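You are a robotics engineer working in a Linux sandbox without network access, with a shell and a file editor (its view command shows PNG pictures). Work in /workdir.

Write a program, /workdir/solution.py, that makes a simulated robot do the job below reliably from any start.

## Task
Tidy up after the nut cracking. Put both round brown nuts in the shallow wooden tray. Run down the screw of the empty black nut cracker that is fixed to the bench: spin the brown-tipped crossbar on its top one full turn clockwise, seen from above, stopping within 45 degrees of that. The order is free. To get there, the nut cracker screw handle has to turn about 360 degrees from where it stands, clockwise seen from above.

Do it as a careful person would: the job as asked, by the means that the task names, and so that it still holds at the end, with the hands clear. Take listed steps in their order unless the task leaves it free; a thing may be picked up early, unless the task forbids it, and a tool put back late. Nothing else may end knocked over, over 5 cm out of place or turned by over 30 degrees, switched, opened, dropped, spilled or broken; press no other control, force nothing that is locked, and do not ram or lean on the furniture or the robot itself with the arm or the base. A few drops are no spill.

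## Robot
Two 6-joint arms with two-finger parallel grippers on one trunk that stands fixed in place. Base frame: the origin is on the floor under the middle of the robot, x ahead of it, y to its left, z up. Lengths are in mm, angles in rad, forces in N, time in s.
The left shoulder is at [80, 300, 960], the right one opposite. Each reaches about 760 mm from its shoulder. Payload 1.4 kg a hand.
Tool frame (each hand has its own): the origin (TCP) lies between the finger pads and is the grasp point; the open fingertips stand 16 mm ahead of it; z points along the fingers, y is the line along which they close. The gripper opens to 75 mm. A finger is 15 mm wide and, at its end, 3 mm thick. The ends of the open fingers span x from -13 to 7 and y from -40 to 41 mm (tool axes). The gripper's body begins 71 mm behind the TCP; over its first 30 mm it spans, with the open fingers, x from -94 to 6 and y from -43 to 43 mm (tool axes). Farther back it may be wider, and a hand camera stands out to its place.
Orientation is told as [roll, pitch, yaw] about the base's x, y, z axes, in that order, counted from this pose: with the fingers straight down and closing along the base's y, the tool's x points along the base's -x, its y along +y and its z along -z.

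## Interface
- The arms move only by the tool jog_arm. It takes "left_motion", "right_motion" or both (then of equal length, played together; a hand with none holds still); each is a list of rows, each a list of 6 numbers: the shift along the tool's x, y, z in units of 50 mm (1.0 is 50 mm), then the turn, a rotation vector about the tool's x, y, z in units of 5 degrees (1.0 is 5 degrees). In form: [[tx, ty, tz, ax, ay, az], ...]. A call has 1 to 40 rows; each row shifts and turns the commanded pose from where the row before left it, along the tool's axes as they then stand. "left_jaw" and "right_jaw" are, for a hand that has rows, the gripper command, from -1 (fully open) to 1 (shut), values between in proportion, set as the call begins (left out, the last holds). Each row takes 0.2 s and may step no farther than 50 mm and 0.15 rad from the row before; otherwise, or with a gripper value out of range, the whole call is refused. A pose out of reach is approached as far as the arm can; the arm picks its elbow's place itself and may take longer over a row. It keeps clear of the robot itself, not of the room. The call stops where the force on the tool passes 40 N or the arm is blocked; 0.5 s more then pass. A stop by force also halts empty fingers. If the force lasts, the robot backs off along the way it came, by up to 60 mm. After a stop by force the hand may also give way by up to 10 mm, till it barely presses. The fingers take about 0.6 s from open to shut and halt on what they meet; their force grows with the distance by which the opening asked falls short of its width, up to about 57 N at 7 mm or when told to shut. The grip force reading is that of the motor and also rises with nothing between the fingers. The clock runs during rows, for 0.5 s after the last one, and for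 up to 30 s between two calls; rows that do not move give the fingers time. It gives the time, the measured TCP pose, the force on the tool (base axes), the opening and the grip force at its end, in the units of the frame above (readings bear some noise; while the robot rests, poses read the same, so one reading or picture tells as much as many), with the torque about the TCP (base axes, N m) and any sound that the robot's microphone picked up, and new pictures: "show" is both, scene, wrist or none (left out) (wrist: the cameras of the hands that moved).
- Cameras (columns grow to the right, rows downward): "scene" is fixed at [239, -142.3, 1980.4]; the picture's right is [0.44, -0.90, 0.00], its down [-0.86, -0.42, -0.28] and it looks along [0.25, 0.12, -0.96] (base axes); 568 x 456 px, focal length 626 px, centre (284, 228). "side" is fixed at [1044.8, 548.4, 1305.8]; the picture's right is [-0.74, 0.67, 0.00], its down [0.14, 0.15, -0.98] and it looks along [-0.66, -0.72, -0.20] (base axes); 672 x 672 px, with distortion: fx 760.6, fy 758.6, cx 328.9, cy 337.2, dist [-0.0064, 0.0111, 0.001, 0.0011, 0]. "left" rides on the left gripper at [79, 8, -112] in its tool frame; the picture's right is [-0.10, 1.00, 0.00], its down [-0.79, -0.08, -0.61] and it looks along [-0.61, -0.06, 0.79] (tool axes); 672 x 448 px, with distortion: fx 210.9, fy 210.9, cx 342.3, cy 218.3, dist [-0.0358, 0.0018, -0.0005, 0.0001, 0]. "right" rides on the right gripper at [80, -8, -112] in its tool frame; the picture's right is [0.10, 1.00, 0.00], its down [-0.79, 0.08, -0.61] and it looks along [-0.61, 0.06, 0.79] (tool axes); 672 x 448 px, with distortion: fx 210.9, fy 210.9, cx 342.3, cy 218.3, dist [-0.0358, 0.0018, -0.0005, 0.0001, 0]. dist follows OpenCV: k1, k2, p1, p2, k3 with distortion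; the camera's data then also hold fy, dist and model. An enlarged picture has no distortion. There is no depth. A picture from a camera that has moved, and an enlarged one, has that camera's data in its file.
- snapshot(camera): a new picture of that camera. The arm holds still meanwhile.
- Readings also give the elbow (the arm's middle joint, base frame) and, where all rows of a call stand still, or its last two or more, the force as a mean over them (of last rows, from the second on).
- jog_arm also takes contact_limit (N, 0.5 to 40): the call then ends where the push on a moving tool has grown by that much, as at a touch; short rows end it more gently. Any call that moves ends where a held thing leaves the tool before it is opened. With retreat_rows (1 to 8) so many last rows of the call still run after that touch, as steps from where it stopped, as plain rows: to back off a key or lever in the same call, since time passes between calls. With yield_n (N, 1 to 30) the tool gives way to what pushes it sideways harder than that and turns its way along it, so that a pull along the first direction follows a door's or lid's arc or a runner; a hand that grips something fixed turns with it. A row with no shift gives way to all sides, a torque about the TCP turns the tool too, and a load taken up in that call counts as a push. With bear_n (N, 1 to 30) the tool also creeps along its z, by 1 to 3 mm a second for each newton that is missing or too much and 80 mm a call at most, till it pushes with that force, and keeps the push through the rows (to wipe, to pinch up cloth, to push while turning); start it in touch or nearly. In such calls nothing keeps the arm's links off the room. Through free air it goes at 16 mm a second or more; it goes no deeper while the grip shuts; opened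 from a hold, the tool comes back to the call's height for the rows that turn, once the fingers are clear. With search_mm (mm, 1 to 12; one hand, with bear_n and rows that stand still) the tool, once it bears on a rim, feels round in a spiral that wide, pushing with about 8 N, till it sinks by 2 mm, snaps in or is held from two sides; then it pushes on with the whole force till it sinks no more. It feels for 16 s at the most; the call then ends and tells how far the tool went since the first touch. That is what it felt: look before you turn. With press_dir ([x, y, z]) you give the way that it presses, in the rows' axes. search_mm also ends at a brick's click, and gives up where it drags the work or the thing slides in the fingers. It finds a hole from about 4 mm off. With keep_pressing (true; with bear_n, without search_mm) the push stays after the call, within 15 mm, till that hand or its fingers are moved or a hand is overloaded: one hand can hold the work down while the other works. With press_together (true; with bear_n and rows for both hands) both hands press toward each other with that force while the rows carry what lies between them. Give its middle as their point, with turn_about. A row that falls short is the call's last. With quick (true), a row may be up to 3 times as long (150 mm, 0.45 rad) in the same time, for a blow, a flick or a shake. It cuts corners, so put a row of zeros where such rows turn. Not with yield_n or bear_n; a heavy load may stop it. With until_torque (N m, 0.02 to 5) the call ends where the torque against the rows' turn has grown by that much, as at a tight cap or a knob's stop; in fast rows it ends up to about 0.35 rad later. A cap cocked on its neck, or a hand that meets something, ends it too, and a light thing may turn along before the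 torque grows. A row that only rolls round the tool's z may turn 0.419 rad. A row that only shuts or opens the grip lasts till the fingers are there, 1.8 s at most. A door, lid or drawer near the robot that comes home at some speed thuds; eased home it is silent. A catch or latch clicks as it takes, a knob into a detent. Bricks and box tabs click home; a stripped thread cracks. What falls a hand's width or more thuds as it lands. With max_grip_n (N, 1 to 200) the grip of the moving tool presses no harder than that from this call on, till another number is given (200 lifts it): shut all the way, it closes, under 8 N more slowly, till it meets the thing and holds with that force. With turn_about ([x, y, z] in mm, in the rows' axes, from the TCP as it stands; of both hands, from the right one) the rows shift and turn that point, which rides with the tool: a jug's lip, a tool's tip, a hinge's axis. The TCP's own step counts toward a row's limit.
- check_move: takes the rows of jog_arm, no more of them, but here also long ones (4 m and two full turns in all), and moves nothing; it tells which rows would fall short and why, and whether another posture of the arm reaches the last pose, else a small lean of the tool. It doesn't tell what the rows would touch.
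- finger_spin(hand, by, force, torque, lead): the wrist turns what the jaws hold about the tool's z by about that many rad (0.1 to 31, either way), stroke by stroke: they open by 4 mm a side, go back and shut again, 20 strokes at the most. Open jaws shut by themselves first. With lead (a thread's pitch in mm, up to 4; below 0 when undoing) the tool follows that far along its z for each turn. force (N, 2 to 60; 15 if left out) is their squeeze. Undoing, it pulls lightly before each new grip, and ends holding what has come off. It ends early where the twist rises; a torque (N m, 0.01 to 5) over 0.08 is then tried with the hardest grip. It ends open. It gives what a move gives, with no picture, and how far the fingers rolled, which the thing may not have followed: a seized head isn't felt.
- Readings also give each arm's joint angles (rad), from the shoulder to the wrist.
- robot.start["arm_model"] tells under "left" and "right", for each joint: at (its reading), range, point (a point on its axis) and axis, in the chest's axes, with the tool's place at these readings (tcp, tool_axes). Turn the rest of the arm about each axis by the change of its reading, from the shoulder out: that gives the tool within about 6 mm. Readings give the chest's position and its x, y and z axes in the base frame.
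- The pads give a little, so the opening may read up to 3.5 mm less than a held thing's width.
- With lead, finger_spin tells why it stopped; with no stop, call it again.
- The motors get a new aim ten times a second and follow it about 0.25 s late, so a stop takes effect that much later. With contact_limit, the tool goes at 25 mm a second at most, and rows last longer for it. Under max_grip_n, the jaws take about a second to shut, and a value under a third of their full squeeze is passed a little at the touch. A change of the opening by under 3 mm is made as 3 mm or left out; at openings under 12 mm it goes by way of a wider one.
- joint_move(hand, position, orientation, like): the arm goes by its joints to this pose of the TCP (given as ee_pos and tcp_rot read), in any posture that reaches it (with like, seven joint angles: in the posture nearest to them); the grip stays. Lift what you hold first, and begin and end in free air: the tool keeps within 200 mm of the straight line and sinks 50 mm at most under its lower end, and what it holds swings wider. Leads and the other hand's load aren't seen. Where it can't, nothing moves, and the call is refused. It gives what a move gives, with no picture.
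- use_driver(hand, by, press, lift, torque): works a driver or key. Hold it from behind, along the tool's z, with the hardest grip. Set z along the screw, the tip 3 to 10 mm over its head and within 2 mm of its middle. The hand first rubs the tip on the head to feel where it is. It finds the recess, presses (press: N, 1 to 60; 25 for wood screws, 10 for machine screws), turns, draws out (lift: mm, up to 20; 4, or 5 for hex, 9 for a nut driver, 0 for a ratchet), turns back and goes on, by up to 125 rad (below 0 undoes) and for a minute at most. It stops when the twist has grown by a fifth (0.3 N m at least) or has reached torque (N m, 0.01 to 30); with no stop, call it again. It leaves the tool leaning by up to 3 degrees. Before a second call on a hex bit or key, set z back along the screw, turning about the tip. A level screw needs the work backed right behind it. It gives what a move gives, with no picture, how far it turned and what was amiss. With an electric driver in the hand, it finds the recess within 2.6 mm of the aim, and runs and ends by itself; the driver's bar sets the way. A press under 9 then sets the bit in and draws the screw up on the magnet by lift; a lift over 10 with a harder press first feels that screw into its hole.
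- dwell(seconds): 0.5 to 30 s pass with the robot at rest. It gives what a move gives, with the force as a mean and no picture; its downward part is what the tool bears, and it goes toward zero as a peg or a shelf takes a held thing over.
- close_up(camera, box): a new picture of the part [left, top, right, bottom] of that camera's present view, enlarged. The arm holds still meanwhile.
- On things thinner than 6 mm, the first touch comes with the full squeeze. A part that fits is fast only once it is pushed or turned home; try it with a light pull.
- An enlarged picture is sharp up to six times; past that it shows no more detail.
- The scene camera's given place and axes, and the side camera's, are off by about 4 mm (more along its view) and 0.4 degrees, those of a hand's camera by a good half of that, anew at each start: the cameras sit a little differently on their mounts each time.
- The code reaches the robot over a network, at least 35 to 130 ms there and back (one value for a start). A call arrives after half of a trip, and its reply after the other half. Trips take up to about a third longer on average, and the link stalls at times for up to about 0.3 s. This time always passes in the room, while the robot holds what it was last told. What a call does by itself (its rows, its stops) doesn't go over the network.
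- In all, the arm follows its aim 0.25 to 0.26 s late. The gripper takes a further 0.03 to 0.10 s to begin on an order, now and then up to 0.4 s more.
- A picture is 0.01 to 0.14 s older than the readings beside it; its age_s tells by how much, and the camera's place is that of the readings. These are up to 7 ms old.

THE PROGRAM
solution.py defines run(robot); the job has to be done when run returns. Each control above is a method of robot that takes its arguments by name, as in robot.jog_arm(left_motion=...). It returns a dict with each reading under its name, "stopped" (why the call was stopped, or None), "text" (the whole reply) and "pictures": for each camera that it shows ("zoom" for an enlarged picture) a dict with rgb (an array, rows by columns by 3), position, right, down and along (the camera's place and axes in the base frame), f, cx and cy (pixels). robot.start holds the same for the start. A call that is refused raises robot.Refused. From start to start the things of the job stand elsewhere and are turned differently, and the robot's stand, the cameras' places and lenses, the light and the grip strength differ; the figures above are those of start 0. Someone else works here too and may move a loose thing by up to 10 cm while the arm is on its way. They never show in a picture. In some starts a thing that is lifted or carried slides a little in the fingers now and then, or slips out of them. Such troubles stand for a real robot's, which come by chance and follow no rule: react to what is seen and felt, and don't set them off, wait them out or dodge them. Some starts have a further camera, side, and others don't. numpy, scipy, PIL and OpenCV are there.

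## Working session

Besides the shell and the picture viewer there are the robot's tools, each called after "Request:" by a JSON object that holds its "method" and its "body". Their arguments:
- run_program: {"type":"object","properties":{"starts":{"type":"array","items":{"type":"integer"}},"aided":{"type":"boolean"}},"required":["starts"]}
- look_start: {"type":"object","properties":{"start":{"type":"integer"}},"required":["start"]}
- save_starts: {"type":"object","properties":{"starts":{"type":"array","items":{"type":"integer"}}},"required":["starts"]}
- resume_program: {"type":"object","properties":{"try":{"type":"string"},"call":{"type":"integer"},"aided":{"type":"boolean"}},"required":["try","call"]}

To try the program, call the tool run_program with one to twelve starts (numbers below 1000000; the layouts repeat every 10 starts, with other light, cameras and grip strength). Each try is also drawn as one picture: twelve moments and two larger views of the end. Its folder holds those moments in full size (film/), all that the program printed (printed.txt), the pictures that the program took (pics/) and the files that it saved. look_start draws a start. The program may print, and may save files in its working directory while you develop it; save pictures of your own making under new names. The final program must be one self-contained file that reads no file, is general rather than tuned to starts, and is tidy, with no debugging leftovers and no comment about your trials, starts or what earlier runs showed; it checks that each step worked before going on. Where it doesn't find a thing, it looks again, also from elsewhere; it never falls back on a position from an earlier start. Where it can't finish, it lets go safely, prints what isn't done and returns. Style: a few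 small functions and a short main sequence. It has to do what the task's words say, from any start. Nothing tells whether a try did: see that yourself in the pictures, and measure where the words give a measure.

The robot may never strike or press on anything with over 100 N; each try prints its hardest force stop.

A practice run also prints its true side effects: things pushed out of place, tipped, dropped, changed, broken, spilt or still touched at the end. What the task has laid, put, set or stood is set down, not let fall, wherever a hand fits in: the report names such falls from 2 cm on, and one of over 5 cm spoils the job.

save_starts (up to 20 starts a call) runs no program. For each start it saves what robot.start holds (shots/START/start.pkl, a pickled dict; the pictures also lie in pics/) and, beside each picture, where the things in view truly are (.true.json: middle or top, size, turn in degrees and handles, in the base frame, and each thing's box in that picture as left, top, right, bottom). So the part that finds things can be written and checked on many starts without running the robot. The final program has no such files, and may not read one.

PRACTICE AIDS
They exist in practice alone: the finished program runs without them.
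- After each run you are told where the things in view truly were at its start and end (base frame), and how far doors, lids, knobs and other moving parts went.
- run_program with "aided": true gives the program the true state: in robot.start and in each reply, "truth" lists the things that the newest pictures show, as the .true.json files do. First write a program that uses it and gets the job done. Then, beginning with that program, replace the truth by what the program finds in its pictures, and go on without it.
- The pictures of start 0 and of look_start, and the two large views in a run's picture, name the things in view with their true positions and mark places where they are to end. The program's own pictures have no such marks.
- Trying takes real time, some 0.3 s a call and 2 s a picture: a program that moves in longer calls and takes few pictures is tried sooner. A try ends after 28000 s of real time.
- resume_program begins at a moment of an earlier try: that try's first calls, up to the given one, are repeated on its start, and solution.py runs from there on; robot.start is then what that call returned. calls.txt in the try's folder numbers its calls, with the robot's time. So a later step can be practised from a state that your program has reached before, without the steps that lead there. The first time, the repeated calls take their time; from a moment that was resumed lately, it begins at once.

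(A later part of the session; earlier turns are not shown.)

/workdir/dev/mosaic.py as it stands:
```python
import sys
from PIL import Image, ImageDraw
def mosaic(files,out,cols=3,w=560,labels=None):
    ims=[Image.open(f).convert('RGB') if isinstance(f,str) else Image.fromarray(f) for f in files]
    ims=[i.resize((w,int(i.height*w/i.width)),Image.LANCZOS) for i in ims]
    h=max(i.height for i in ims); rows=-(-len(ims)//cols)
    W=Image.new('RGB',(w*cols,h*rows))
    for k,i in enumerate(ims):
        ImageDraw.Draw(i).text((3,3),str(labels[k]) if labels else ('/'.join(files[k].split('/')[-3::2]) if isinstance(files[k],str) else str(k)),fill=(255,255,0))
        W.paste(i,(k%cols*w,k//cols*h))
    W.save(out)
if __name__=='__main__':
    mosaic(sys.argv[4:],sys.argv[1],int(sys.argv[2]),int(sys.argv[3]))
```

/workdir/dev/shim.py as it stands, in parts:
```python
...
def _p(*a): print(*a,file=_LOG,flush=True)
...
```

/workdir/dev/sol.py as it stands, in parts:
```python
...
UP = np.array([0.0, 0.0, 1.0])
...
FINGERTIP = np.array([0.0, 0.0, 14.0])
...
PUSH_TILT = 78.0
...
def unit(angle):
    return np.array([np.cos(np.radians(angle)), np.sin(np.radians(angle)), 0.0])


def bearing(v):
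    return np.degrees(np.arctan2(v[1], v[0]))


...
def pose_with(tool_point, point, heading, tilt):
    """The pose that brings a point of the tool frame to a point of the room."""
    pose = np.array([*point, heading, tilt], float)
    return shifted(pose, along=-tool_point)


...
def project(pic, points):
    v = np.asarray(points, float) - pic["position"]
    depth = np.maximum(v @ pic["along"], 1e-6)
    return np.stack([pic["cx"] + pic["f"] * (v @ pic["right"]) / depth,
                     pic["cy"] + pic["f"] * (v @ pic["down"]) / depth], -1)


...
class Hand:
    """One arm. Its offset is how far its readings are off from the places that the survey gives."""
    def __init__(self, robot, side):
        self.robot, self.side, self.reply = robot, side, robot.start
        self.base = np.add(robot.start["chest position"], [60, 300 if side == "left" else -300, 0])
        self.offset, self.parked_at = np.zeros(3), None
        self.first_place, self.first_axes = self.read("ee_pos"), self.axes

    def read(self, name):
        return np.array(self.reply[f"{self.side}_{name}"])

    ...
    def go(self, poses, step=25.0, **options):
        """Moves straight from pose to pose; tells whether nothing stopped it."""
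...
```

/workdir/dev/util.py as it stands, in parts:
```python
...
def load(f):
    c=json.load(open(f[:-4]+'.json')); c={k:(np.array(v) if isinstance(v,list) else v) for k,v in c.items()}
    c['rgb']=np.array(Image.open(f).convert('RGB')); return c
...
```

```bash
cd /workdir/runs/008_start0; cut -c1-200 log.txt | head -190
```

```text
  go  [396.7 300.5 930.2  -0.6   0. ]
   2 l n6 [394.9 300.4 923.8  -0.6  -1.1] w74.9 g0 F [-1. -1. -2.]   
  go [342.4 300.2 971.8  -0.3  14.5] [ 289.9  300.  1019.8    0.    30. ]
   4 l n8 [ 292.3  301.7 1026.3    0.    31.5] w74.9 g0 F [ 2. -2.  1.]   
  go  [ 396.6 -300.4  929.2    0.1   -0.1]
   6 r n6 [ 395.4 -300.9  923.3    0.1   -1.1] w74.9 g0 F [-1. -1. -2.]   
  go [ 342.6 -300.4  971.5    0.    14.5] [ 289.9 -300.  1019.8    0.    30. ]
   8 r n8 [ 292.4 -299.5 1026.1    0.3   31.6] w74.9 g0 F [ 2. -1.  2.]   
 FIT cracker_match 1.06 [ 633. -147. 1034.] 0.0
 FIT bar_match 1.18 [ 634. -146. 1034.] 0.0
 FIT tray_match 0.99 [554.4 -24.4 905. ] 164.0
SURVEY (array([ 634., -146., 1034.]), 0.0, 314.0, array([554.4, -24.4, 905. ]), 164.0, [array([ 512.5, -226.8,  891.5]), array([ 473. , -129. ,  891.5])])
   20 l n4 [ 290.2  300.9 1024.5   -0.2   31.3] w37.0 g0 F [0. 0. 1.]   
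  go [364.8 103.4 989.2 -23.1  34.1] [439.5 -94.2 954.  -46.1  37. ]
   25 l n18 [440.8 -90.6 955.6 -45.1  37.5] w37.0 g0 F [-7.  8. -3.]   
 SIGHT2 0.77 [-1.8  5.7 -1.4] dist 205
SIGHT (True, array([-1.8,  5.7, -1.4]))
  go  [ 458.3 -113.7  918.1  -46.1   37. ]
   27 l n10 [ 455.8 -113.2  917.6  -46.2   36.2] w37.0 g0 F [-5.  5. -2.] {'contact_limit': 12}  
  go  [ 458.3 -113.7  918.1  -46.1   37. ]
   28 l n1 [ 459.3 -115.8  920.4  -46.5   37.4] w37.0 g0 F [ 4. -3.  1.] {'contact_limit': 12}  
  go  [ 458.3 -113.7  918.1  -46.1   37. ]
   29 l n1 [ 458.7 -116.1  917.6  -46.5   37.4] w37.0 g0 F [ 4. -6.  2.] {'contact_limit': 12}  
 SIGHT3 0.78 [ 3.8  1.1 -0.2] dist 166
SIGHT (True, array([ 2. ,  6.8, -1.6]))
  go  [ 468.7 -124.5  898.1  -46.1   37. ]
   31 l n6 [ 455.5 -116.1  912.7  -46.3   36.8] w37.0 g0 F [-0. -0. -1.] {'contact_limit': 12} stopped in row 3 (left hand): the force on the tool changed by as much as was asked; the commanded pose n
 SIGHT4 0.76 [1.2 0.9 0.5] dist 164
SIGHT (True, array([ 3.2,  7.7, -1.1]))
  go  [ 468.7 -124.5  898.1  -46.1   37. ]
   32 l n5 [ 456.3 -118.3  913.2  -46.3   37.2] w37.0 g0 F [ 3. -3.  1.] {'contact_limit': 12} stopped in row 3 (left hand): the force on the tool changed by as much as was asked; the commanded pose n
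  go  [ 450.  -111.7  955.2  -46.3   37.2]
   34 l n6 [ 449.6 -110.7  943.9  -46.3   36. ] w37.0 g0 F [-2.  2. -4.]   
  go [369.8  94.7 981.9 -23.1  33. ] [ 289.9  300.  1019.8    0.    30. ]
   38 l n18 [ 290.1  300.  1022.5    0.3   31.2] w37.0 g0 F [ 0. -1.  0.]   
 FIT tray_match 0.99 [554.7 -23.4 905. ] 164.0
SURVEY (array([ 634., -146., 1034.]), 0.0, 314.0, array([554.7, -23.4, 905. ]), 164.0, [array([ 512.5, -226.8,  891.5]), array([ 473. , -129. ,  891.5])])
   45 l n4 [ 289.6  300.1 1022.4    0.3   31.1] w37.0 g0 F [ 1. -1. -0.]   
  go [364.5 103.  988.2 -22.9  34.1] [439.5 -94.2 954.  -46.1  37. ]
   50 l n18 [437.1 -92.2 957.6 -45.8  37.4] w37.0 g0 F [-9.  9. -3.]   
 SIGHT6 0.77 [-5.2 -1.6  0.2] dist 209
SIGHT (True, array([-2. ,  6.1, -0.9]))
  go  [ 458.3 -113.7  918.1  -46.1   37. ]
   52 l n10 [ 456.3 -113.1  918.2  -46.4   36.6] w37.0 g0 F [-7.  8. -1.] {'contact_limit': 12}  
  go  [ 458.3 -113.7  918.1  -46.1   37. ]
   53 l n1 [ 458.4 -114.6  919.2  -46.2   37.2] w37.0 g0 F [-6.  6. -1.] {'contact_limit': 12}  
 SIGHT7 0.78 [ 3.   0.4 -0.2] dist 168
SIGHT (True, array([ 1. ,  6.4, -1.2]))
  go  [ 468.7 -124.5  898.1  -46.1   37. ]
   55 l n6 [ 466.8 -125.   899.2  -45.9   37. ] w37.0 g0 F [-6.  6.  0.] {'contact_limit': 12}  
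  go  [ 468.7 -124.5  898.1  -46.1   37. ]
   56 l n1 [ 468.7 -125.2  899.5  -46.2   37.2] w37.0 g0 F [-6.  6. -0.] {'contact_limit': 12}  
  go  [ 468.7 -124.5  898.1  -46.1   37. ]
   57 l n1 [ 469.9 -126.1  900.1  -46.2   37.5] w37.0 g0 F [ 2. -1.  2.] {'contact_limit': 12}  
 SIGHT8 0.77 [3.  2.6 0. ] dist 144
SIGHT (True, array([ 4. ,  9.1, -1.2]))
  go  [ 468.7 -124.5  898.1  -46.1   37. ]
   58 l n2 [ 467.9 -129.2  899.9  -46.3   37.5] w37.0 g0 F [-1.  1.  0.] {'contact_limit': 12} stopped in row 2 (left hand): the force on the tool changed by as much as was asked; the commanded pose n
   60 l n4 [ 468.  -129.2  899.9  -46.3   37.5] w24.2 g27 F [0. 1. 0.]   
  go  [ 447.8 -102.8  938.1  -46.1   37. ]
   63 l n9 [ 448.6 -105.8  932.2  -46.1   36.8] w24.2 g27 F [ 5. -6.  1.]   
  go [ 443.3 -101.9  934.9  -39.2   38.9] [577.9 -28.1 937.6 -32.3  41. ]
   67 l n15 [575.7 -25.  948.5 -32.1  41.4] w24.2 g26 F [-13.   8.  -3.]   
 corr 0.97 n 8089
TRAY_MOVED False
  go  [577.9 -28.1 914.1 -32.3  41. ]
   69 l n7 [575.2 -25.5 945.6 -32.4  41. ] w24.2 g26 F [-3.  2. -1.] {'contact_limit': 12} stopped in row 3 (left hand): the force on the tool changed by as much as was asked; the commanded pose now l
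  go  [577.9 -28.1 900.1 -32.3  41. ]
   70 l n16 [575.3 -25.2 945.5 -32.4  41. ] w24.2 g27 F [-6.  3. -3.] {'contact_limit': 6} stopped in row 2 (left hand): the force on the tool changed by as much as was asked; the commanded pose now l
   71 l n4 [576.5 -25.6 949.5 -32.6  41.2] w38.2 g0 F [-7.  4. -1.]   
  go  [568.1 -20.3 990.8 -32.6  41.2]
   73 l n8 [569.3 -20.8 991.5 -32.4  41.8] w38.2 g0 F [-6.  3. -2.]   
  go [ 429.6  139.6 1005.6  -16.2   35.9] [ 289.9  300.  1019.8    0.    30. ]
   78 l n18 [ 292.9  299.8 1022.5    0.5   30.2] w38.2 g0 F [ 2. -2.  1.]   
 FIT tray_match 1.0 [554.7 -23.4 905. ] 164.0
SURVEY (array([ 634., -146., 1034.]), 0.0, 314.0, array([554.7, -23.4, 905. ]), 164.0, [array([ 512.5, -226.8,  891.5]), array([578.5, -27.2, 896. ])])
   85 r n4 [ 292.2 -299.2 1025.1    0.4   31.5] w38.2 g0 F [ 0. -1.  1.]   
  go [ 378.5 -266.9  989.5    4.8   34.3] [ 464.8 -234.6  954.     9.2   37. ]
   88 r n8 [ 460.1 -236.7  952.8    8.5   36.3] w38.2 g0 F [-6. -2. -2.]   
 SIGHT10 0.82 [ 7.2  2.6 -9.2] dist 223
SIGHT (True, array([ 7.2,  2.6, -9.2]))
  go  [ 491.5 -230.2  918.1    9.2   37. ]
   91 r n12 [ 492.9 -230.   919.9    9.4   37.3] w38.2 g0 F [-4. -1. -1.] {'contact_limit': 12}  
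  go  [ 491.5 -230.2  918.1    9.2   37. ]
   92 r n1 [ 493.4 -230.   919.6    9.3   37.4] w38.2 g0 F [-3. -2.  0.] {'contact_limit': 12}  
  go  [ 491.5 -230.2  918.1    9.2   37. ]
   93 r n1 [ 493.1 -229.8  918.8    9.3   37.3] w38.2 g0 F [-2. -1. -0.] {'contact_limit': 12}  
 SIGHT11 0.78 [ 3.6  0.8 -0. ] dist 169
SIGHT (True, array([10.9,  3.3, -9.2]))
  go  [ 506.4 -227.8  898.1    9.2   37. ]
   95 r n6 [ 504.3 -227.8  900.7    9.4   36.7] w38.2 g0 F [-9. -2.  2.] {'contact_limit': 12}  
  go  [ 506.4 -227.8  898.1    9.2   37. ]
   96 r n1 [ 510.2 -226.5  902.4    9.4   38. ] w38.2 g0 F [ 0. -1.  2.] {'contact_limit': 12}  
  go  [ 506.4 -227.8  898.1    9.2   37. ]
   97 r n2 [ 509.9 -227.6  900.4    9.    37.7] w38.2 g0 F [3. 0. 5.] {'contact_limit': 12}  
 SIGHT12 0.79 [ 1.7 -0.7 -0. ] dist 145
SIGHT (True, array([12.6,  2.7, -9.2]))
  go  [ 506.4 -227.8  898.1    9.2   37. ]
   98 r n1 [ 508.1 -226.5  900.     9.2   37.6] w38.2 g0 F [-5. -1.  3.] {'contact_limit': 12}  
  go  [ 506.4 -227.8  898.1    9.2   37. ]
   98 r n1 [ 508.  -227.   900.     9.1   37.6] w38.2 g0 F [-4. -1.  3.] {'contact_limit': 12}  
  go  [ 506.4 -227.8  898.1    9.2   37. ]
   99 r n1 [ 508.  -227.4  900.1    9.    37.5] w38.2 g0 F [-4. -1.  3.] {'contact_limit': 12}  
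   101 r n4 [ 507.9 -226.3  899.8    9.4   37.5] w25.0 g28 F [-4. -0.  3.]   
  go  [ 476.6 -232.6  938.1    9.2   37. ]
   104 r n9 [ 470.6 -233.4  919.8    9.3   33.6] w25.0 g28 F [ 3.  0. -0.]   
  go [ 467.4 -196.3  928.9    4.8   35.3] [534.1 -19.3 938.1   0.3  37. ]
   109 r n20 [532.7 -22.1 943.4   0.3  37.3] w25.0 g28 F [-7. -6. -3.]   
 corr 0.94 n 3590
TRAY_MOVED False
  go  [534.1 -19.3 914.6   0.3  37. ]
   111 r n6 [534.6 -19.3 919.1   0.3  37.3] w25.0 g29 F [1. 0. 3.] {'contact_limit': 12}  
  go  [534.1 -19.3 914.6   0.3  37. ]
   112 r n1 [534.1 -19.5 914.1   0.3  36.8] w25.0 g29 F [-0.  0.  2.] {'contact_limit': 12}  
  go  [534.1 -19.3 900.6   0.3  37. ]
   113 r n5 [533.1 -20.  909.5   0.3  36.5] w25.0 g29 F [-4. -3. -2.] {'contact_limit': 6} stopped in row 3 (right hand): the force on the tool changed by as much as was asked; the commanded pose now 
   115 r n4 [533.6 -20.4 909.8   0.3  36.6] w37.9 g0 F [-0. -1.  0.]   
  go  [524.7 -20.4 951.9   0.3  36.6]
   117 r n8 [525.3 -20.8 942.6   0.4  35.7] w37.9 g0 F [ 1. -0. -2.]   
  go [ 407.6 -160.4  981.2    0.2   32.8] [ 289.9 -300.  1019.8    0.    30. ]
   121 r n16 [ 289.3 -297.5 1026.1   -0.4   31.4] w37.9 g0 F [2. 1. 3.]   
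 FIT tray_match 1.0 [554.7 -23.4 905. ] 164.0
SURVEY (array([ 634., -146., 1034.]), 0.0, 314.0, array([554.7, -23.4, 905. ]), 164.0, [array([538., -19., 896.]), array([578.2, -27.2, 896. ])])
 FIT bar_match 1.18 [ 634. -145. 1034.] 0.0
FOLLOW_BAR (0.0, 0.0)
PUSH right 15 115
   129 r n4 [ 286.8 -297.4 1025.7   -0.4   31. ] w0.0 g0 F [-1.  1.  0.]   
  go [ 393.4 -239.7 1052.3    7.3   54.5] [ 500.  -181.9 1078.9   15.    78. ]
   132 r n14 [ 498.2 -183.7 1078.2   14.9   77.7] w0.0 g0 F [-3. -0. -1.]   
  go  [ 577.3 -161.2 1078.9   15.    78. ]
   136 r n17 [ 577.3 -160.6 1080.    15.1   78.5] w0.0 g0 F [-5.  0. -1.] {'contact_limit': 12}  
 SIGHT14 0.52 [-6.   0.7  2.6] dist 179
SIGHT (True, array([ 6.6,  3.4, -6.6]))
  go [ 509.7 -179.3 1078.9   15.    78. ] [ 518.1 -210.7 1026.9   15.    78. ]
   140 r n11 [ 519.5 -208.1 1030.5   15.    77.9] w0.0 g0 F [-2. -0.  2.]   
  go  [ 583.8 -193.1 1026.9   15.    78. ]
   143 r n14 [ 583.  -194.9 1023.8   15.4   78.2] w0.0 g0 F [-5. -1. -1.] {'contact_limit': 12}  
  go  [ 583.8 -193.1 1026.9   15.    78. ]
   144 r n1 [ 584.2 -193.6 1026.8   14.9   78.1] w0.0 g0 F [-4. -1. -1.] {'contact_limit': 12}  
  go [ 580.5 -188.3 1026.9   15.    78. ] [ 618.5  -96.6 1026.9   15.    78. ]
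   153 r n40 [ 616.2  -96.6 1022.7   15.2   77.1] w0.0 g0 F [-6. -2. -0.] {'contact_limit': 30}  
  go  [ 618.5  -96.6 1026.9   15.    78. ]
   153 r n1 [ 617.2  -96.7 1023.3   14.9   77.2] w0.0 g0 F [-2. -1.  0.] {'contact_limit': 30}  
  go  [ 618.5  -96.6 1026.9   15.    78. ]
   154 r n1 [ 617.7  -96.9 1023.5   15.    77.3] w0.0 g0 F [-5. -2. -0.] {'contact_limit': 30}  
  go  [ 618.5  -96.6 1026.9   15.    78. ]
   155 r n1 [ 617.8  -97.1 1023.6   15.    77.3] w0.0 g0 F [-6. -2. -0.] {'contact_limit': 30}  
  go [ 607.5  -98.2 1026.9   15.    78. ] [ 486.3 -130.7 1026.9   15.    78. ]
   159 r n15 [ 493.8 -129.1 1029.3   15.1   79.8] w0.0 g0 F [4. 1. 2.]   
  go [ 391.9 -214.5 1024.5    7.6   54.9] [ 289.9 -300.  1019.8    0.    30. ]
   162 r n14 [ 287.9 -299.3 1015.3   -0.6   30.4] w0.0 g0 F [ 1.  2. -0.]   
 FIT bar_match 1.14 [ 633. -147. 1034.] 90.0
FOLLOW_BAR (90.0, np.float64(90.0))
PUSH right 105 140
   164 r n4 [ 288.  -299.4 1015.4   -0.6   30.4] w0.0 g0 F [ 0.  2. -2.]   
  go [ 394.  -240.6 1047.1    7.2   54.2] [ 500.  -181.9 1078.9   15.    78. ]
   168 r n14 [ 497.5 -183.1 1083.    14.9   77.9] w0.0 g0 F [-4. -2. -0.]   
  go  [ 577.3 -161.2 1078.9   15.    78. ]
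   172 r n17 [ 575.8 -158.9 1079.4   15.5   78.1] w0.0 g0 F [-8. -2. -2.] {'contact_limit': 12}  
  go  [ 577.3 -161.2 1078.9   15.    78. ]
   173 r n1 [ 577.7 -160.6 1079.7   15.3   78.2] w0.0 g0 F [-4. -0. -2.] {'contact_limit': 12}  
 SIGHT15 0.66 [-2.6 -3.9 -0.2] dist 181
SIGHT (True, array([ 4. , -0.5, -6.7]))
  go [ 509.7 -179.3 1078.9   15.    78. ] [ 497.5 -133.9 1026.9   15.    78. ]
   176 r n10 [ 500.5 -134.6 1031.1   15.2   78.1] w0.0 g0 F [4. 0. 1.]   
  go  [ 585.  -110.5 1026.9   15.    78. ]
   180 r n18 [ 582.5 -110.2 1025.4   14.7   78.3] w0.0 g0 F [-6. -2. -1.] {'contact_limit': 12}  
  go  [ 585.  -110.5 1026.9   15.    78. ]
   181 r n1 [ 585.  -109.9 1027.2   15.1   77.9] w0.0 g0 F [-7. -3. -2.] {'contact_limit': 12}  
  go [ 588.5 -107.5 1026.9   15.    78. ] [ 641.  -100.6 1026.9   15.    78. ]
   186 r n20 [ 639.   -98.2 1024.    15.2   77.4] w0.0 g0 F [-9. -2. -0.] {'contact_limit': 30}  
  go  [ 641.  -100.6 1026.9   15.    78. ]
   187 r n1 [ 640.1  -99.1 1024.3   15.2   77.4] w0.0 g0 F [-5. -2. -2.] {'contact_limit': 30}  
  go  [ 641.  -100.6 1026.9   15.    78. ]
   188 r n1 [ 640.3  -99.5 1024.3   15.5   77.4] w0.0 g0 F [-1. -1.  2.] {'contact_limit': 30}  
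  go  [ 641.  -100.6 1026.9   15.    78. ]
   188 r n1 [ 640.8 -100.6 1024.5   15.2   77.5] w0.0 g0 F [-4. -2. -0.] {'contact_limit': 30}  
  go [ 630.4  -97.4 1026.9   15.    78. ] [ 487.6 -135.7 1026.9   15.    78. ]
   192 r n17 [ 495.7 -137.7 1026.3   14.1   79.1] w0.0 g0 F [5. 3. 0.]   
  go [ 392.8 -218.8 1023.1    7.1   54.6] [ 289.9 -300.  1019.8    0.    30. ]
   196 r n14 [ 287.7 -298.5 1015.1   -0.5   30.4] w0.0 g0 F [ 0.  2. -0.]   
 FIT bar_match 1.08 [ 631.3 -146.8 1034. ] 62.0
FOLLOW_BAR (62.0, np.float64(118.0))
PUSH right -47 53
   198 r n4 [ 287.2 -298.7 1015.1   -0.6   30.3] w0.0 g0 F [ 0.  2. -2.]   
  go [ 393.6 -240.3 1047.     7.2   54.2] [ 500.  -181.9 1078.9   15.    78. ]
   202 r n14 [ 497.7 -183.4 1083.5   14.7   78. ] w0.0 g0 F [-3. -2. -0.]   
  go  [ 577.3 -161.2 1078.9   15.    78. ]
   206 r n17 [ 575.1 -160.1 1075.9   15.    77.8] w0.0 g0 F [-5. -1. -2.] {'contact_limit': 12}  
  go  [ 577.3 -161.2 1078.9   15.    78. ]
```

View /workdir/runs/008_start0/film.png

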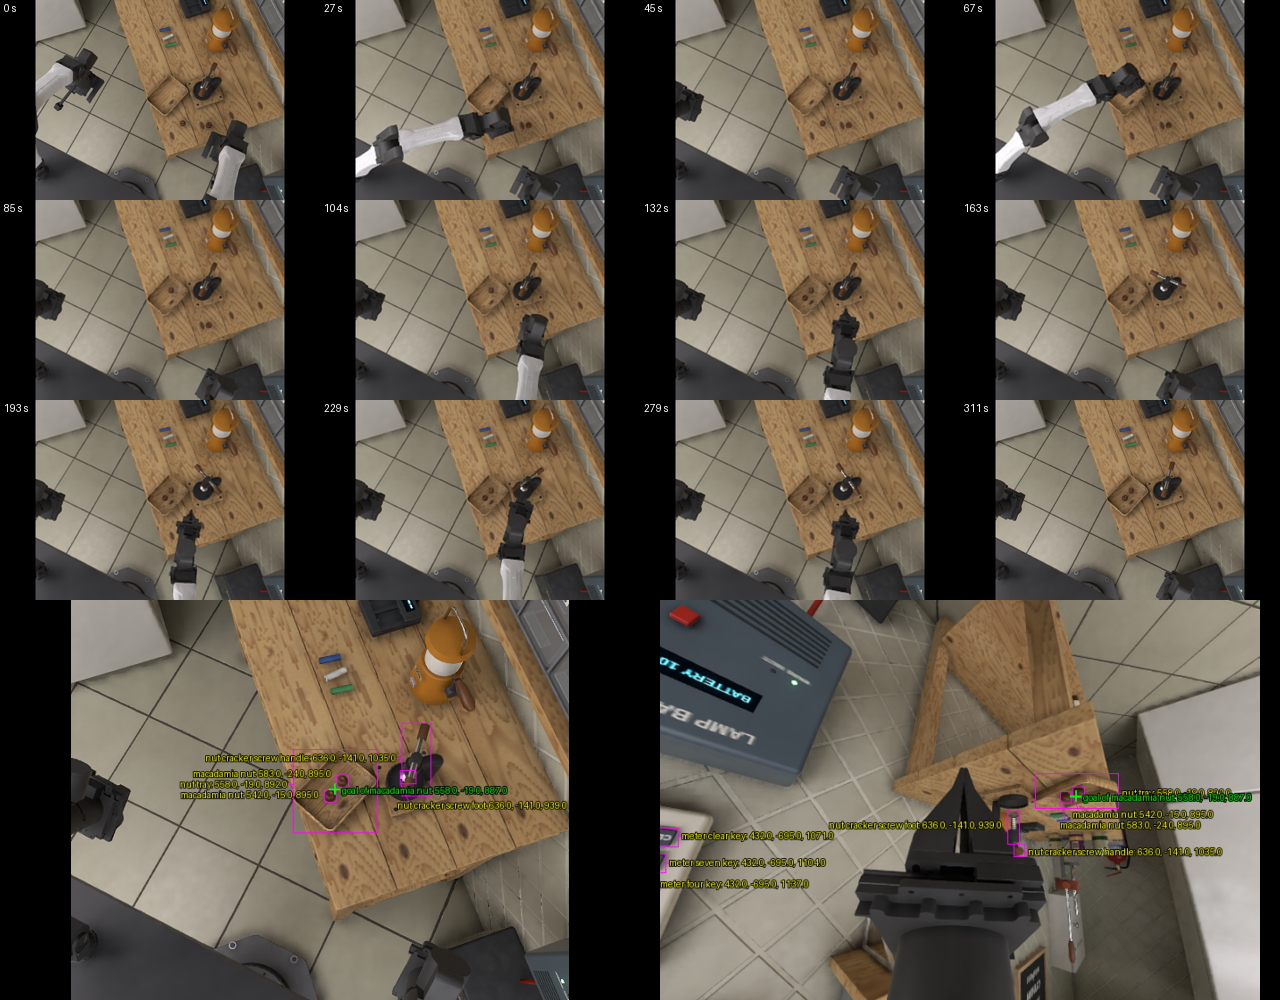

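```bash
cd /workdir/runs/008_start0; tail -n +191 log.txt | grep -v '^  go' | cut -c1-130 | grep -v ' n1 '; grep -m1 'changed by' log.txt | cut -c80-; python3 /workdir/dev/mosaic.py /tmp/m.png 8 230 sight*.jpg
```

```text
 SIGHT16 0.66 [-0.6  1.9 -0.6] dist 184
SIGHT (True, array([ 3.5,  1.4, -7.3]))
   211 r n13 [ 536.5 -276.8 1027.9   15.    77.7] w0.0 g0 F [-2.  1.  1.]   
   216 r n23 [ 644.  -249.  1026.3   15.5   78. ] w0.0 g0 F [-7. -1. -2.] {'contact_limit': 12}  
   227 r n40 [ 567.  -173.  1019.2    6.3   74.6] w0.0 g0 F [-24. -12.   3.] {'contact_limit': 30}  
   229 r n10 [ 562.6 -163.1 1006.9    7.1   72.3] w0.0 g0 F [4. 1. 0.] {'contact_limit': 30} stopped in row 8 (right hand): the fo
   232 r n12 [ 495.5 -156.2 1033.9   15.5   79.5] w0.0 g0 F [5. 1. 1.]   
   236 r n14 [ 288.9 -300.8 1017.6   -0.3   30.6] w0.0 g0 F [ 2.  1. -1.]   
 FIT bar_match 1.17 [ 633.6 -146.9 1034. ] 154.0
FOLLOW_BAR (154.0, np.float64(206.0))
PUSH right 41 140
   238 r n4 [ 288.9 -300.9 1017.7   -0.3   30.6] w0.0 g0 F [ 1.  1. -1.]   
   241 r n14 [ 498.  -182.7 1084.6   14.9   78.5] w0.0 g0 F [-2. -1.  1.]   
   245 r n17 [ 576.  -159.7 1076.7   15.3   77.7] w0.0 g0 F [-7. -1. -3.] {'contact_limit': 12}  
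 SIGHT17 0.63 [5.9 0.2 0.3] dist 191
SIGHT (True, array([ 9.4,  1.6, -7.1]))
   249 r n9 [ 512.9 -181.8 1030.8   14.9   78.2] w0.0 g0 F [-1.  2.  2.]   
   252 r n12 [ 567.1 -168.2 1023.2   14.9   78.1] w0.0 g0 F [-5. -1. -2.] {'contact_limit': 12}  
   253 r n2 [ 572.4 -166.6 1029.3   15.3   78.3] w0.0 g0 F [-5.  0. -1.] {'contact_limit': 12}  
   262 r n39 [ 638.  -100.6 1021.8   15.2   77.2] w0.0 g0 F [-7. -2. -1.] {'contact_limit': 30}  
   263 r n2 [ 640.1 -100.6 1022.7   15.    77.2] w0.0 g0 F [-6. -1. -1.] {'contact_limit': 30}  
   269 r n17 [ 493.9 -136.6 1027.4   14.6   79.1] w0.0 g0 F [ 4.  1. -0.]   
   273 r n14 [ 287.2 -299.4 1017.    -0.7   30.3] w0.0 g0 F [-1.  1. -4.]   
 FIT bar_match 1.13 [ 632.3 -144.9 1034. ] 56.0
FOLLOW_BAR (56.0, np.float64(304.0))
PUSH right -41 15
   275 r n4 [ 287.2 -299.4 1017.1   -0.7   30.3] w0.0 g0 F [-0.  1. -3.]   
   279 r n14 [ 496.9 -181.3 1079.9   15.1   77.6] w0.0 g0 F [ 2. -0.  2.]   
   283 r n17 [ 578.6 -159.5 1084.1   15.2   78.9] w0.0 g0 F [-5. -1. -2.] {'contact_limit': 12}  
   284 r n2 [ 578.7 -161.1 1083.3   15.1   78.7] w0.0 g0 F [-4. -2. -2.] {'contact_limit': 12}  
 SIGHT18 0.63 [-7.4 -0.3 -0.4] dist 178
SIGHT (True, array([ 2. ,  1.3, -7.5]))
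   288 r n14 [ 532.9 -270.7 1025.1   15.    77.2] w0.0 g0 F [-2.  1.  3.]   
   294 r n23 [ 638.4 -243.2 1026.3   15.5   78.4] w0.0 g0 F [-10.  -1.  -1.] {'contact_limit': 12}  
   300 r n23 [ 574.3 -182.6 1017.5   10.8   75.7] w0.0 g0 F [-1. -4.  0.] {'contact_limit': 30}  
   302 r n5 [ 562.4 -147.3 1018.8   17.8   76.3] w0.0 g0 F [-1. -1. -1.] {'contact_limit': 30}  
   303 r n4 [ 563.8 -151.6 1019.    17.3   76.7] w0.0 g1 F [-1.  1. -1.] {'contact_limit': 30}  
   304 r n3 [ 564.5 -154.9 1018.9   16.9   76.6] w0.0 g1 F [-6.  2. -3.] {'contact_limit': 30}  
   307 r n11 [ 515.1 -204.2 1048.8   11.7   83.4] w0.0 g0 F [5. 1. 0.]   
   311 r n14 [ 288.6 -299.2 1017.2   -0.3   30.2] w0.0 g0 F [ 1.  1. -3.]   
 FIT bar_match 1.19 [ 634.7 -143.9 1034. ] 8.0
FOLLOW_BAR (8.0, np.float64(352.0))
act_limit': 12} stopped in row 3 (left hand): the force on the tool changed by as much as was asked; the commanded pose now lies on the row's line, as far along as the tool got 
```

View /tmp/m.png

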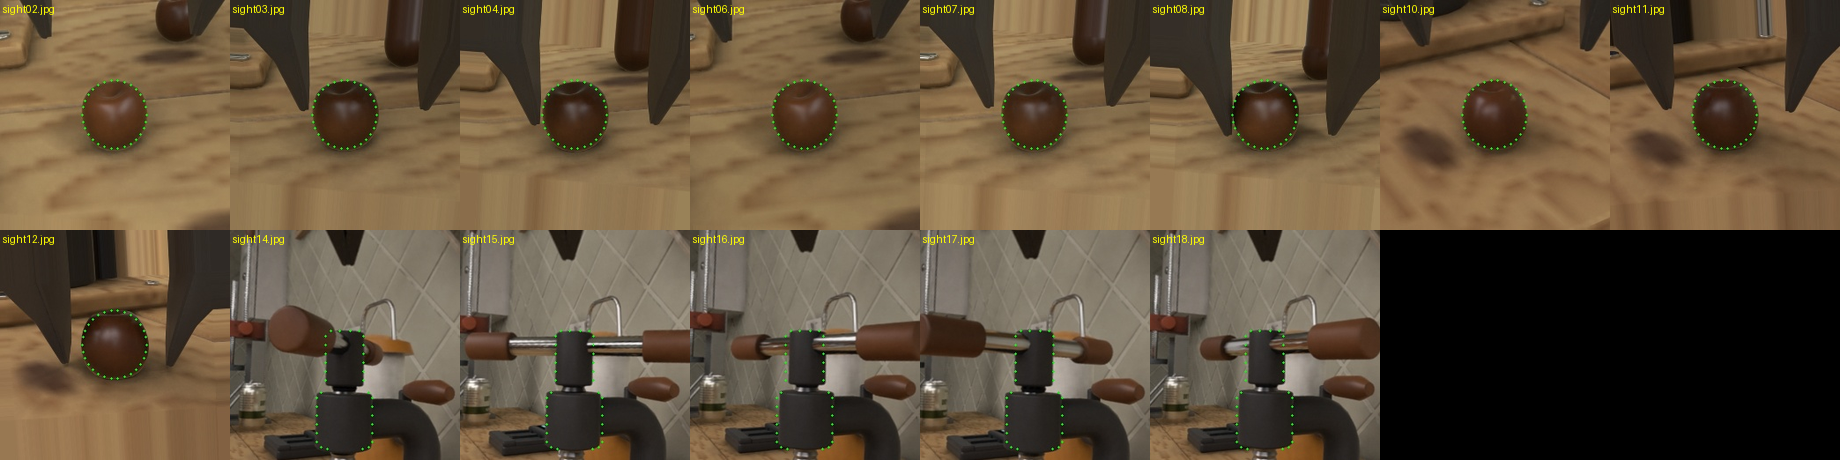

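```bash
cd /workdir/runs/008_start0; grep -n '' calls.txt | awk 'NR>=118 && NR<=134' | cut -c1-110; sed -n '191,215p' log.txt | cut -c1-120
cd /workdir/dev; cat > exp1.py <<'E'

def run(robot):
    hand=Hand(robot,'right'); hand.offset=np.array([3.5,1.4,-7.3]); hub=np.array([634,-146,1034.]); heading=bearing(hub-hand.base)
    def fingertip(ahead, left, above=-10):
        return pose_with(FINGERTIP, hub + ahead * unit(heading) + left * unit(heading + 90) + above * UP, heading, PUSH_TILT)
    def behind_bar(angle):
        ahead, left, _ = 53 * unit(192.5 - angle)
        return ahead, min(left, 1.1 * angle - 16)
    for k,a in enumerate(range(-70,31,10)):
        g=fingertip(*behind_bar(a))
        cmd=g if k==0 else hand.pose+g-last
        last=g
        hand.go([cmd],5)
        ims=[]
        for cam,box in (('right',[236,170,436,330]),('scene',[330,130,460,260]),('side',None)):
            if box is None:
                p=SIDE; u,v=project(p,hub); box=[int(u-90),int(v-70),int(u+90),int(v+70)]
            r=robot.close_up(camera=cam,box=box); cv2.imwrite(f'e{k:02d}_{cam}.jpg',r['pictures']['zoom']['rgb'][...,::-1])
        T=[t for t in r['truth'] if 'handle' in t['name']]
        _p('STEP',a,hand.pose-g,hand.read('contact_force'),hand.read('wrist_torque')*10,T and T[0].get('now'))
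import pickle
SIDE=pickle.load(open('/workdir/shots/0/start.pkl','rb'))['pictures']['side']
E
cat sol.py shim.py exp1.py | sed 's/self.base = np.add(robot.start\["chest position"\]/self.base = np.add([0,0,960.]/' > ../solution.py
```

```text
118:118 180.2 s jog_arm
119:119 181.4 s jog_arm
120:120 186.0 s jog_arm
121:121 186.8 s jog_arm
122:122 187.7 s jog_arm
123:123 188.5 s jog_arm
124:124 192.5 s jog_arm
125:125 196.3 s jog_arm
126:126 196.4 s close_up
127:127 198.0 s jog_arm
128:128 201.8 s jog_arm
129:129 205.9 s jog_arm
130:130 206.7 s jog_arm
131:131 207.5 s jog_arm
132:132 207.6 s close_up
133:133 211.1 s jog_arm
134:134 216.4 s jog_arm
   207 r n1 [ 578.2 -160.  1082.2   15.    78.5] w0.0 g0 F [-4.  0. -0.] {'contact_limit': 12}  
  go  [ 577.3 -161.2 1078.9   15.    78. ]
   208 r n1 [ 578.2 -160.1 1082.    15.3   78.5] w0.0 g0 F [-0.  1.  1.] {'contact_limit': 12}  
 SIGHT16 0.66 [-0.6  1.9 -0.6] dist 184
SIGHT (True, array([ 3.5,  1.4, -7.3]))
  go [ 509.7 -179.3 1078.9   15.    78. ] [ 535.8 -276.6 1026.9   15.    78. ]
   211 r n13 [ 536.5 -276.8 1027.9   15.    77.7] w0.0 g0 F [-2.  1.  1.]   
  go  [ 646.4 -246.9 1026.9   15.    78. ]
   216 r n23 [ 644.  -249.  1026.3   15.5   78. ] w0.0 g0 F [-7. -1. -2.] {'contact_limit': 12}  
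  go  [ 646.4 -246.9 1026.9   15.    78. ]
   217 r n1 [ 646.4 -246.6 1024.9   15.2   78. ] w0.0 g0 F [-4.  0. -1.] {'contact_limit': 12}  
  go  [ 646.4 -246.9 1026.9   15.    78. ]
   218 r n1 [ 646.9 -246.2 1025.9   14.9   77.8] w0.0 g0 F [-7.  1. -3.] {'contact_limit': 12}  
  go [ 640.5 -242.8 1026.9   15.    78. ] [ 572.9 -126.7 1026.9   15.    78. ]
   227 r n40 [ 567.  -173.  1019.2    6.3   74.6] w0.0 g0 F [-24. -12.   3.] {'contact_limit': 30}  
  go  [ 572.9 -126.7 1026.9   15.    78. ]
   229 r n10 [ 562.6 -163.1 1006.9    7.1   72.3] w0.0 g0 F [4. 1. 0.] {'contact_limit': 30} stopped in row 8 (right han
  go [ 569.2 -137.2 1026.9   15.    78. ] [ 493.5 -157.5 1026.9   15.    78. ]
   232 r n12 [ 495.5 -156.2 1033.9   15.5   79.5] w0.0 g0 F [5. 1. 1.]   
  go [ 392.7 -228.1 1026.9    7.7   54.7] [ 289.9 -300.  1019.8    0.    30. ]
   236 r n14 [ 288.9 -300.8 1017.6   -0.3   30.6] w0.0 g0 F [ 2.  1. -1.]   
 FIT bar_match 1.17 [ 633.6 -146.9 1034. ] 154.0
FOLLOW_BAR (154.0, np.float64(206.0))
PUSH right 41 140
   238 r n4 [ 288.9 -300.9 1017.7   -0.3   30.6] w0.0 g0 F [ 1.  1. -1.]   
```

Request:
{"method": "resume_program", "body": {"try": "008_start0", "call": 136, "aided": true}}

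```text
start 0: the program ran to its end; ended at 236 s after 44 calls; force stops 0; side effects: cracker lever is still touched; cracker lever does not stay where it was left; picture: runs/009_start0/film.png
truly, at the start (base frame, mm): macadamia nut middle [518.0, -223.0, 891.0], turned -173.0 degrees; nut tray middle [558.0, -19.0, 892.0], turned 164.0 degrees; macadamia nut middle [478.0, -125.0, 891.0], turned -121.0 degrees; nut cracker screw handle middle [636.0, -141.0, 1035.0], turned to 45.0 degrees (shut 0.0, open 900.0); nut cracker screw foot middle [636.0, -141.0, 947.0], slid to 1.0 (shut -1.0, open 21.0); meter clear key middle [432.0, -695.0, 1071.0], slid to -0.0 (shut 0.0, open 3.0); rechargeable battery middle [777.0, 70.0, 887.0], turned -140.0 degrees
truly, at the end (base frame, mm): macadamia nut middle [542.0, -15.0, 895.0], turned 178.0 degrees; nut tray middle [558.0, -19.0, 892.0], turned 164.0 degrees; macadamia nut middle [583.0, -24.0, 895.0], turned -111.0 degrees; nut cracker screw handle middle [636.0, -141.0, 1035.0], turned to 202.0 degrees (shut 0.0, open 900.0); nut cracker screw foot middle [636.0, -141.0, 943.0], slid to 4.5 (shut -1.0, open 21.0); wind-up lantern crank middle [823.0, -167.0, 990.0], turned to -0.0 degrees (shut 0.0, open 360.0); wind-up lantern switch middle [844.0, -67.0, 920.0], slid to -0.0 (shut 0.0, open 3.0); wind-up lantern middle [884.0, -106.0, 1002.0], turned -135.0 degrees; rechargeable battery middle [777.0, 70.0, 887.0], turned -140.0 degrees; rechargeable battery middle [805.0, 98.0, 887.0], turned -127.0 degrees; bottom third spares cabinet drawer middle [736.0, -338.0, 1329.0], slid to 0.0 (shut 0.0, open 125.0); bottom right spares cabinet drawer middle [668.0, -407.0, 1329.0],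 slid to 0.0 (shut 0.0, open 125.0); bottom second spares cabinet drawer middle [805.0, -270.0, 1329.0], slid to 0.0 (shut 0.0, open 125.0); rechargeable battery middle [834.0, 127.0, 887.0], turned -141.0 degrees; bottom left spares cabinet drawer middle [874.0, -201.0, 1329.0], slid to 0.0 (shut 0.0, open 125.0); third third spares cabinet drawer middle [736.0, -338.0, 1402.0], slid to 0.0 (shut 0.0, open 125.0)
truly, parts that move: nut cracker screw handle turns from 0 (shut) to 900 (open) degrees: 45 at the start, 45 to 202 on the way, 202 at the end; nut cracker screw foot slides from -1 (shut) to 21 (open) mm: 1 at the start, 1 to 4.5 on the way, 4.5 at the end; meter clear key slides from 0 (shut) to 3 (open) mm: -0 at the start, -0 to -0 on the way, -0 at the end; meter seven key slides from 0 (shut) to 3 (open) mm: -0 at the start, -0 to -0 on the way, -0 at the end; meter zero key slides from 0 (shut) to 3 (open) mm: -0 at the start, -0 to -0 on the way, -0 at the end; meter four key slides from 0 (shut) to 3 (open) mm: -0 at the start, -0 to -0 on the way, -0 at the end; meter eight key slides from 0 (shut) to 3 (open) mm: -0 at the start, -0 to -0 on the way, -0 at the end; meter one key slides from 0 (shut) to 3 (open) mm: -0 at the start, -0 to -0 on the way, -0 at the end
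```

```bash
cd /workdir/runs/009_start0; grep STEP log.txt; python3 /workdir/dev/mosaic.py /tmp/m.png 5 380 e0[2-9]_right.jpg e10_right.jpg e02_scene.jpg e0[3579]_scene.jpg e10_scene.jpg e0[3579]_side.jpg e10_side.jpg
```

```text
STEP -70 [ 3.  -0.7 -8.8 -0.  -1.1] [ 6.  -0.7 -0.5] [0.1 0.5 0.4] 161.8
STEP -60 [ 3.2 -0.1 -8.2  0.2 -1. ] [ 7.8  0.3 -1.4] [-0.4  1.1  0.4] 161.8
STEP -50 [ 3.  -0.6 -7.1  0.2 -0.9] [ 6.9 -0.6 -0.5] [-0.6  0.7  0.6] 161.8
STEP -40 [ 2.6 -0.7 -7.6  0.2 -0.9] [ 5.2  0.3 -0.8] [-0.6  0.6  0.5] 161.8
STEP -30 [ 3.7 -2.9 -8.1 -0.4 -1. ] [ 4.  -0.9  0.2] [-0.6  0.9  0.5] 165.1
STEP -20 [ 4.  -7.1 -8.  -1.3 -1. ] [ 3.4 -2.5 -0.3] [-0.1  0.   0.4] 172.1
STEP -10 [  4.2 -11.1  -8.1  -2.   -1.3] [ 3.3 -2.5 -0.6] [-0.4  0.1  0.3] 178.9
STEP 0 [  5.2 -16.2  -8.   -3.2  -1.4] [ 5.6 -1.6  0.8] [-0.5  0.7 -1.2] 183.8
STEP 10 [  4.  -19.7  -8.4  -3.6  -1.6] [-2.  -4.2  0.2] [ 0.6 -1.8  0.8] 190.4
STEP 20 [  2.6 -24.5  -8.7  -4.5  -1.8] [-4.2 -6.3 -0.6] [ 0.8 -3.3  0.7] 195.9
STEP 30 [ -0.2 -27.7  -8.9  -5.2  -2.1] [-6.9 -5.9  1.2] [ 0.6 -4.1 -0.1] 202.0
```

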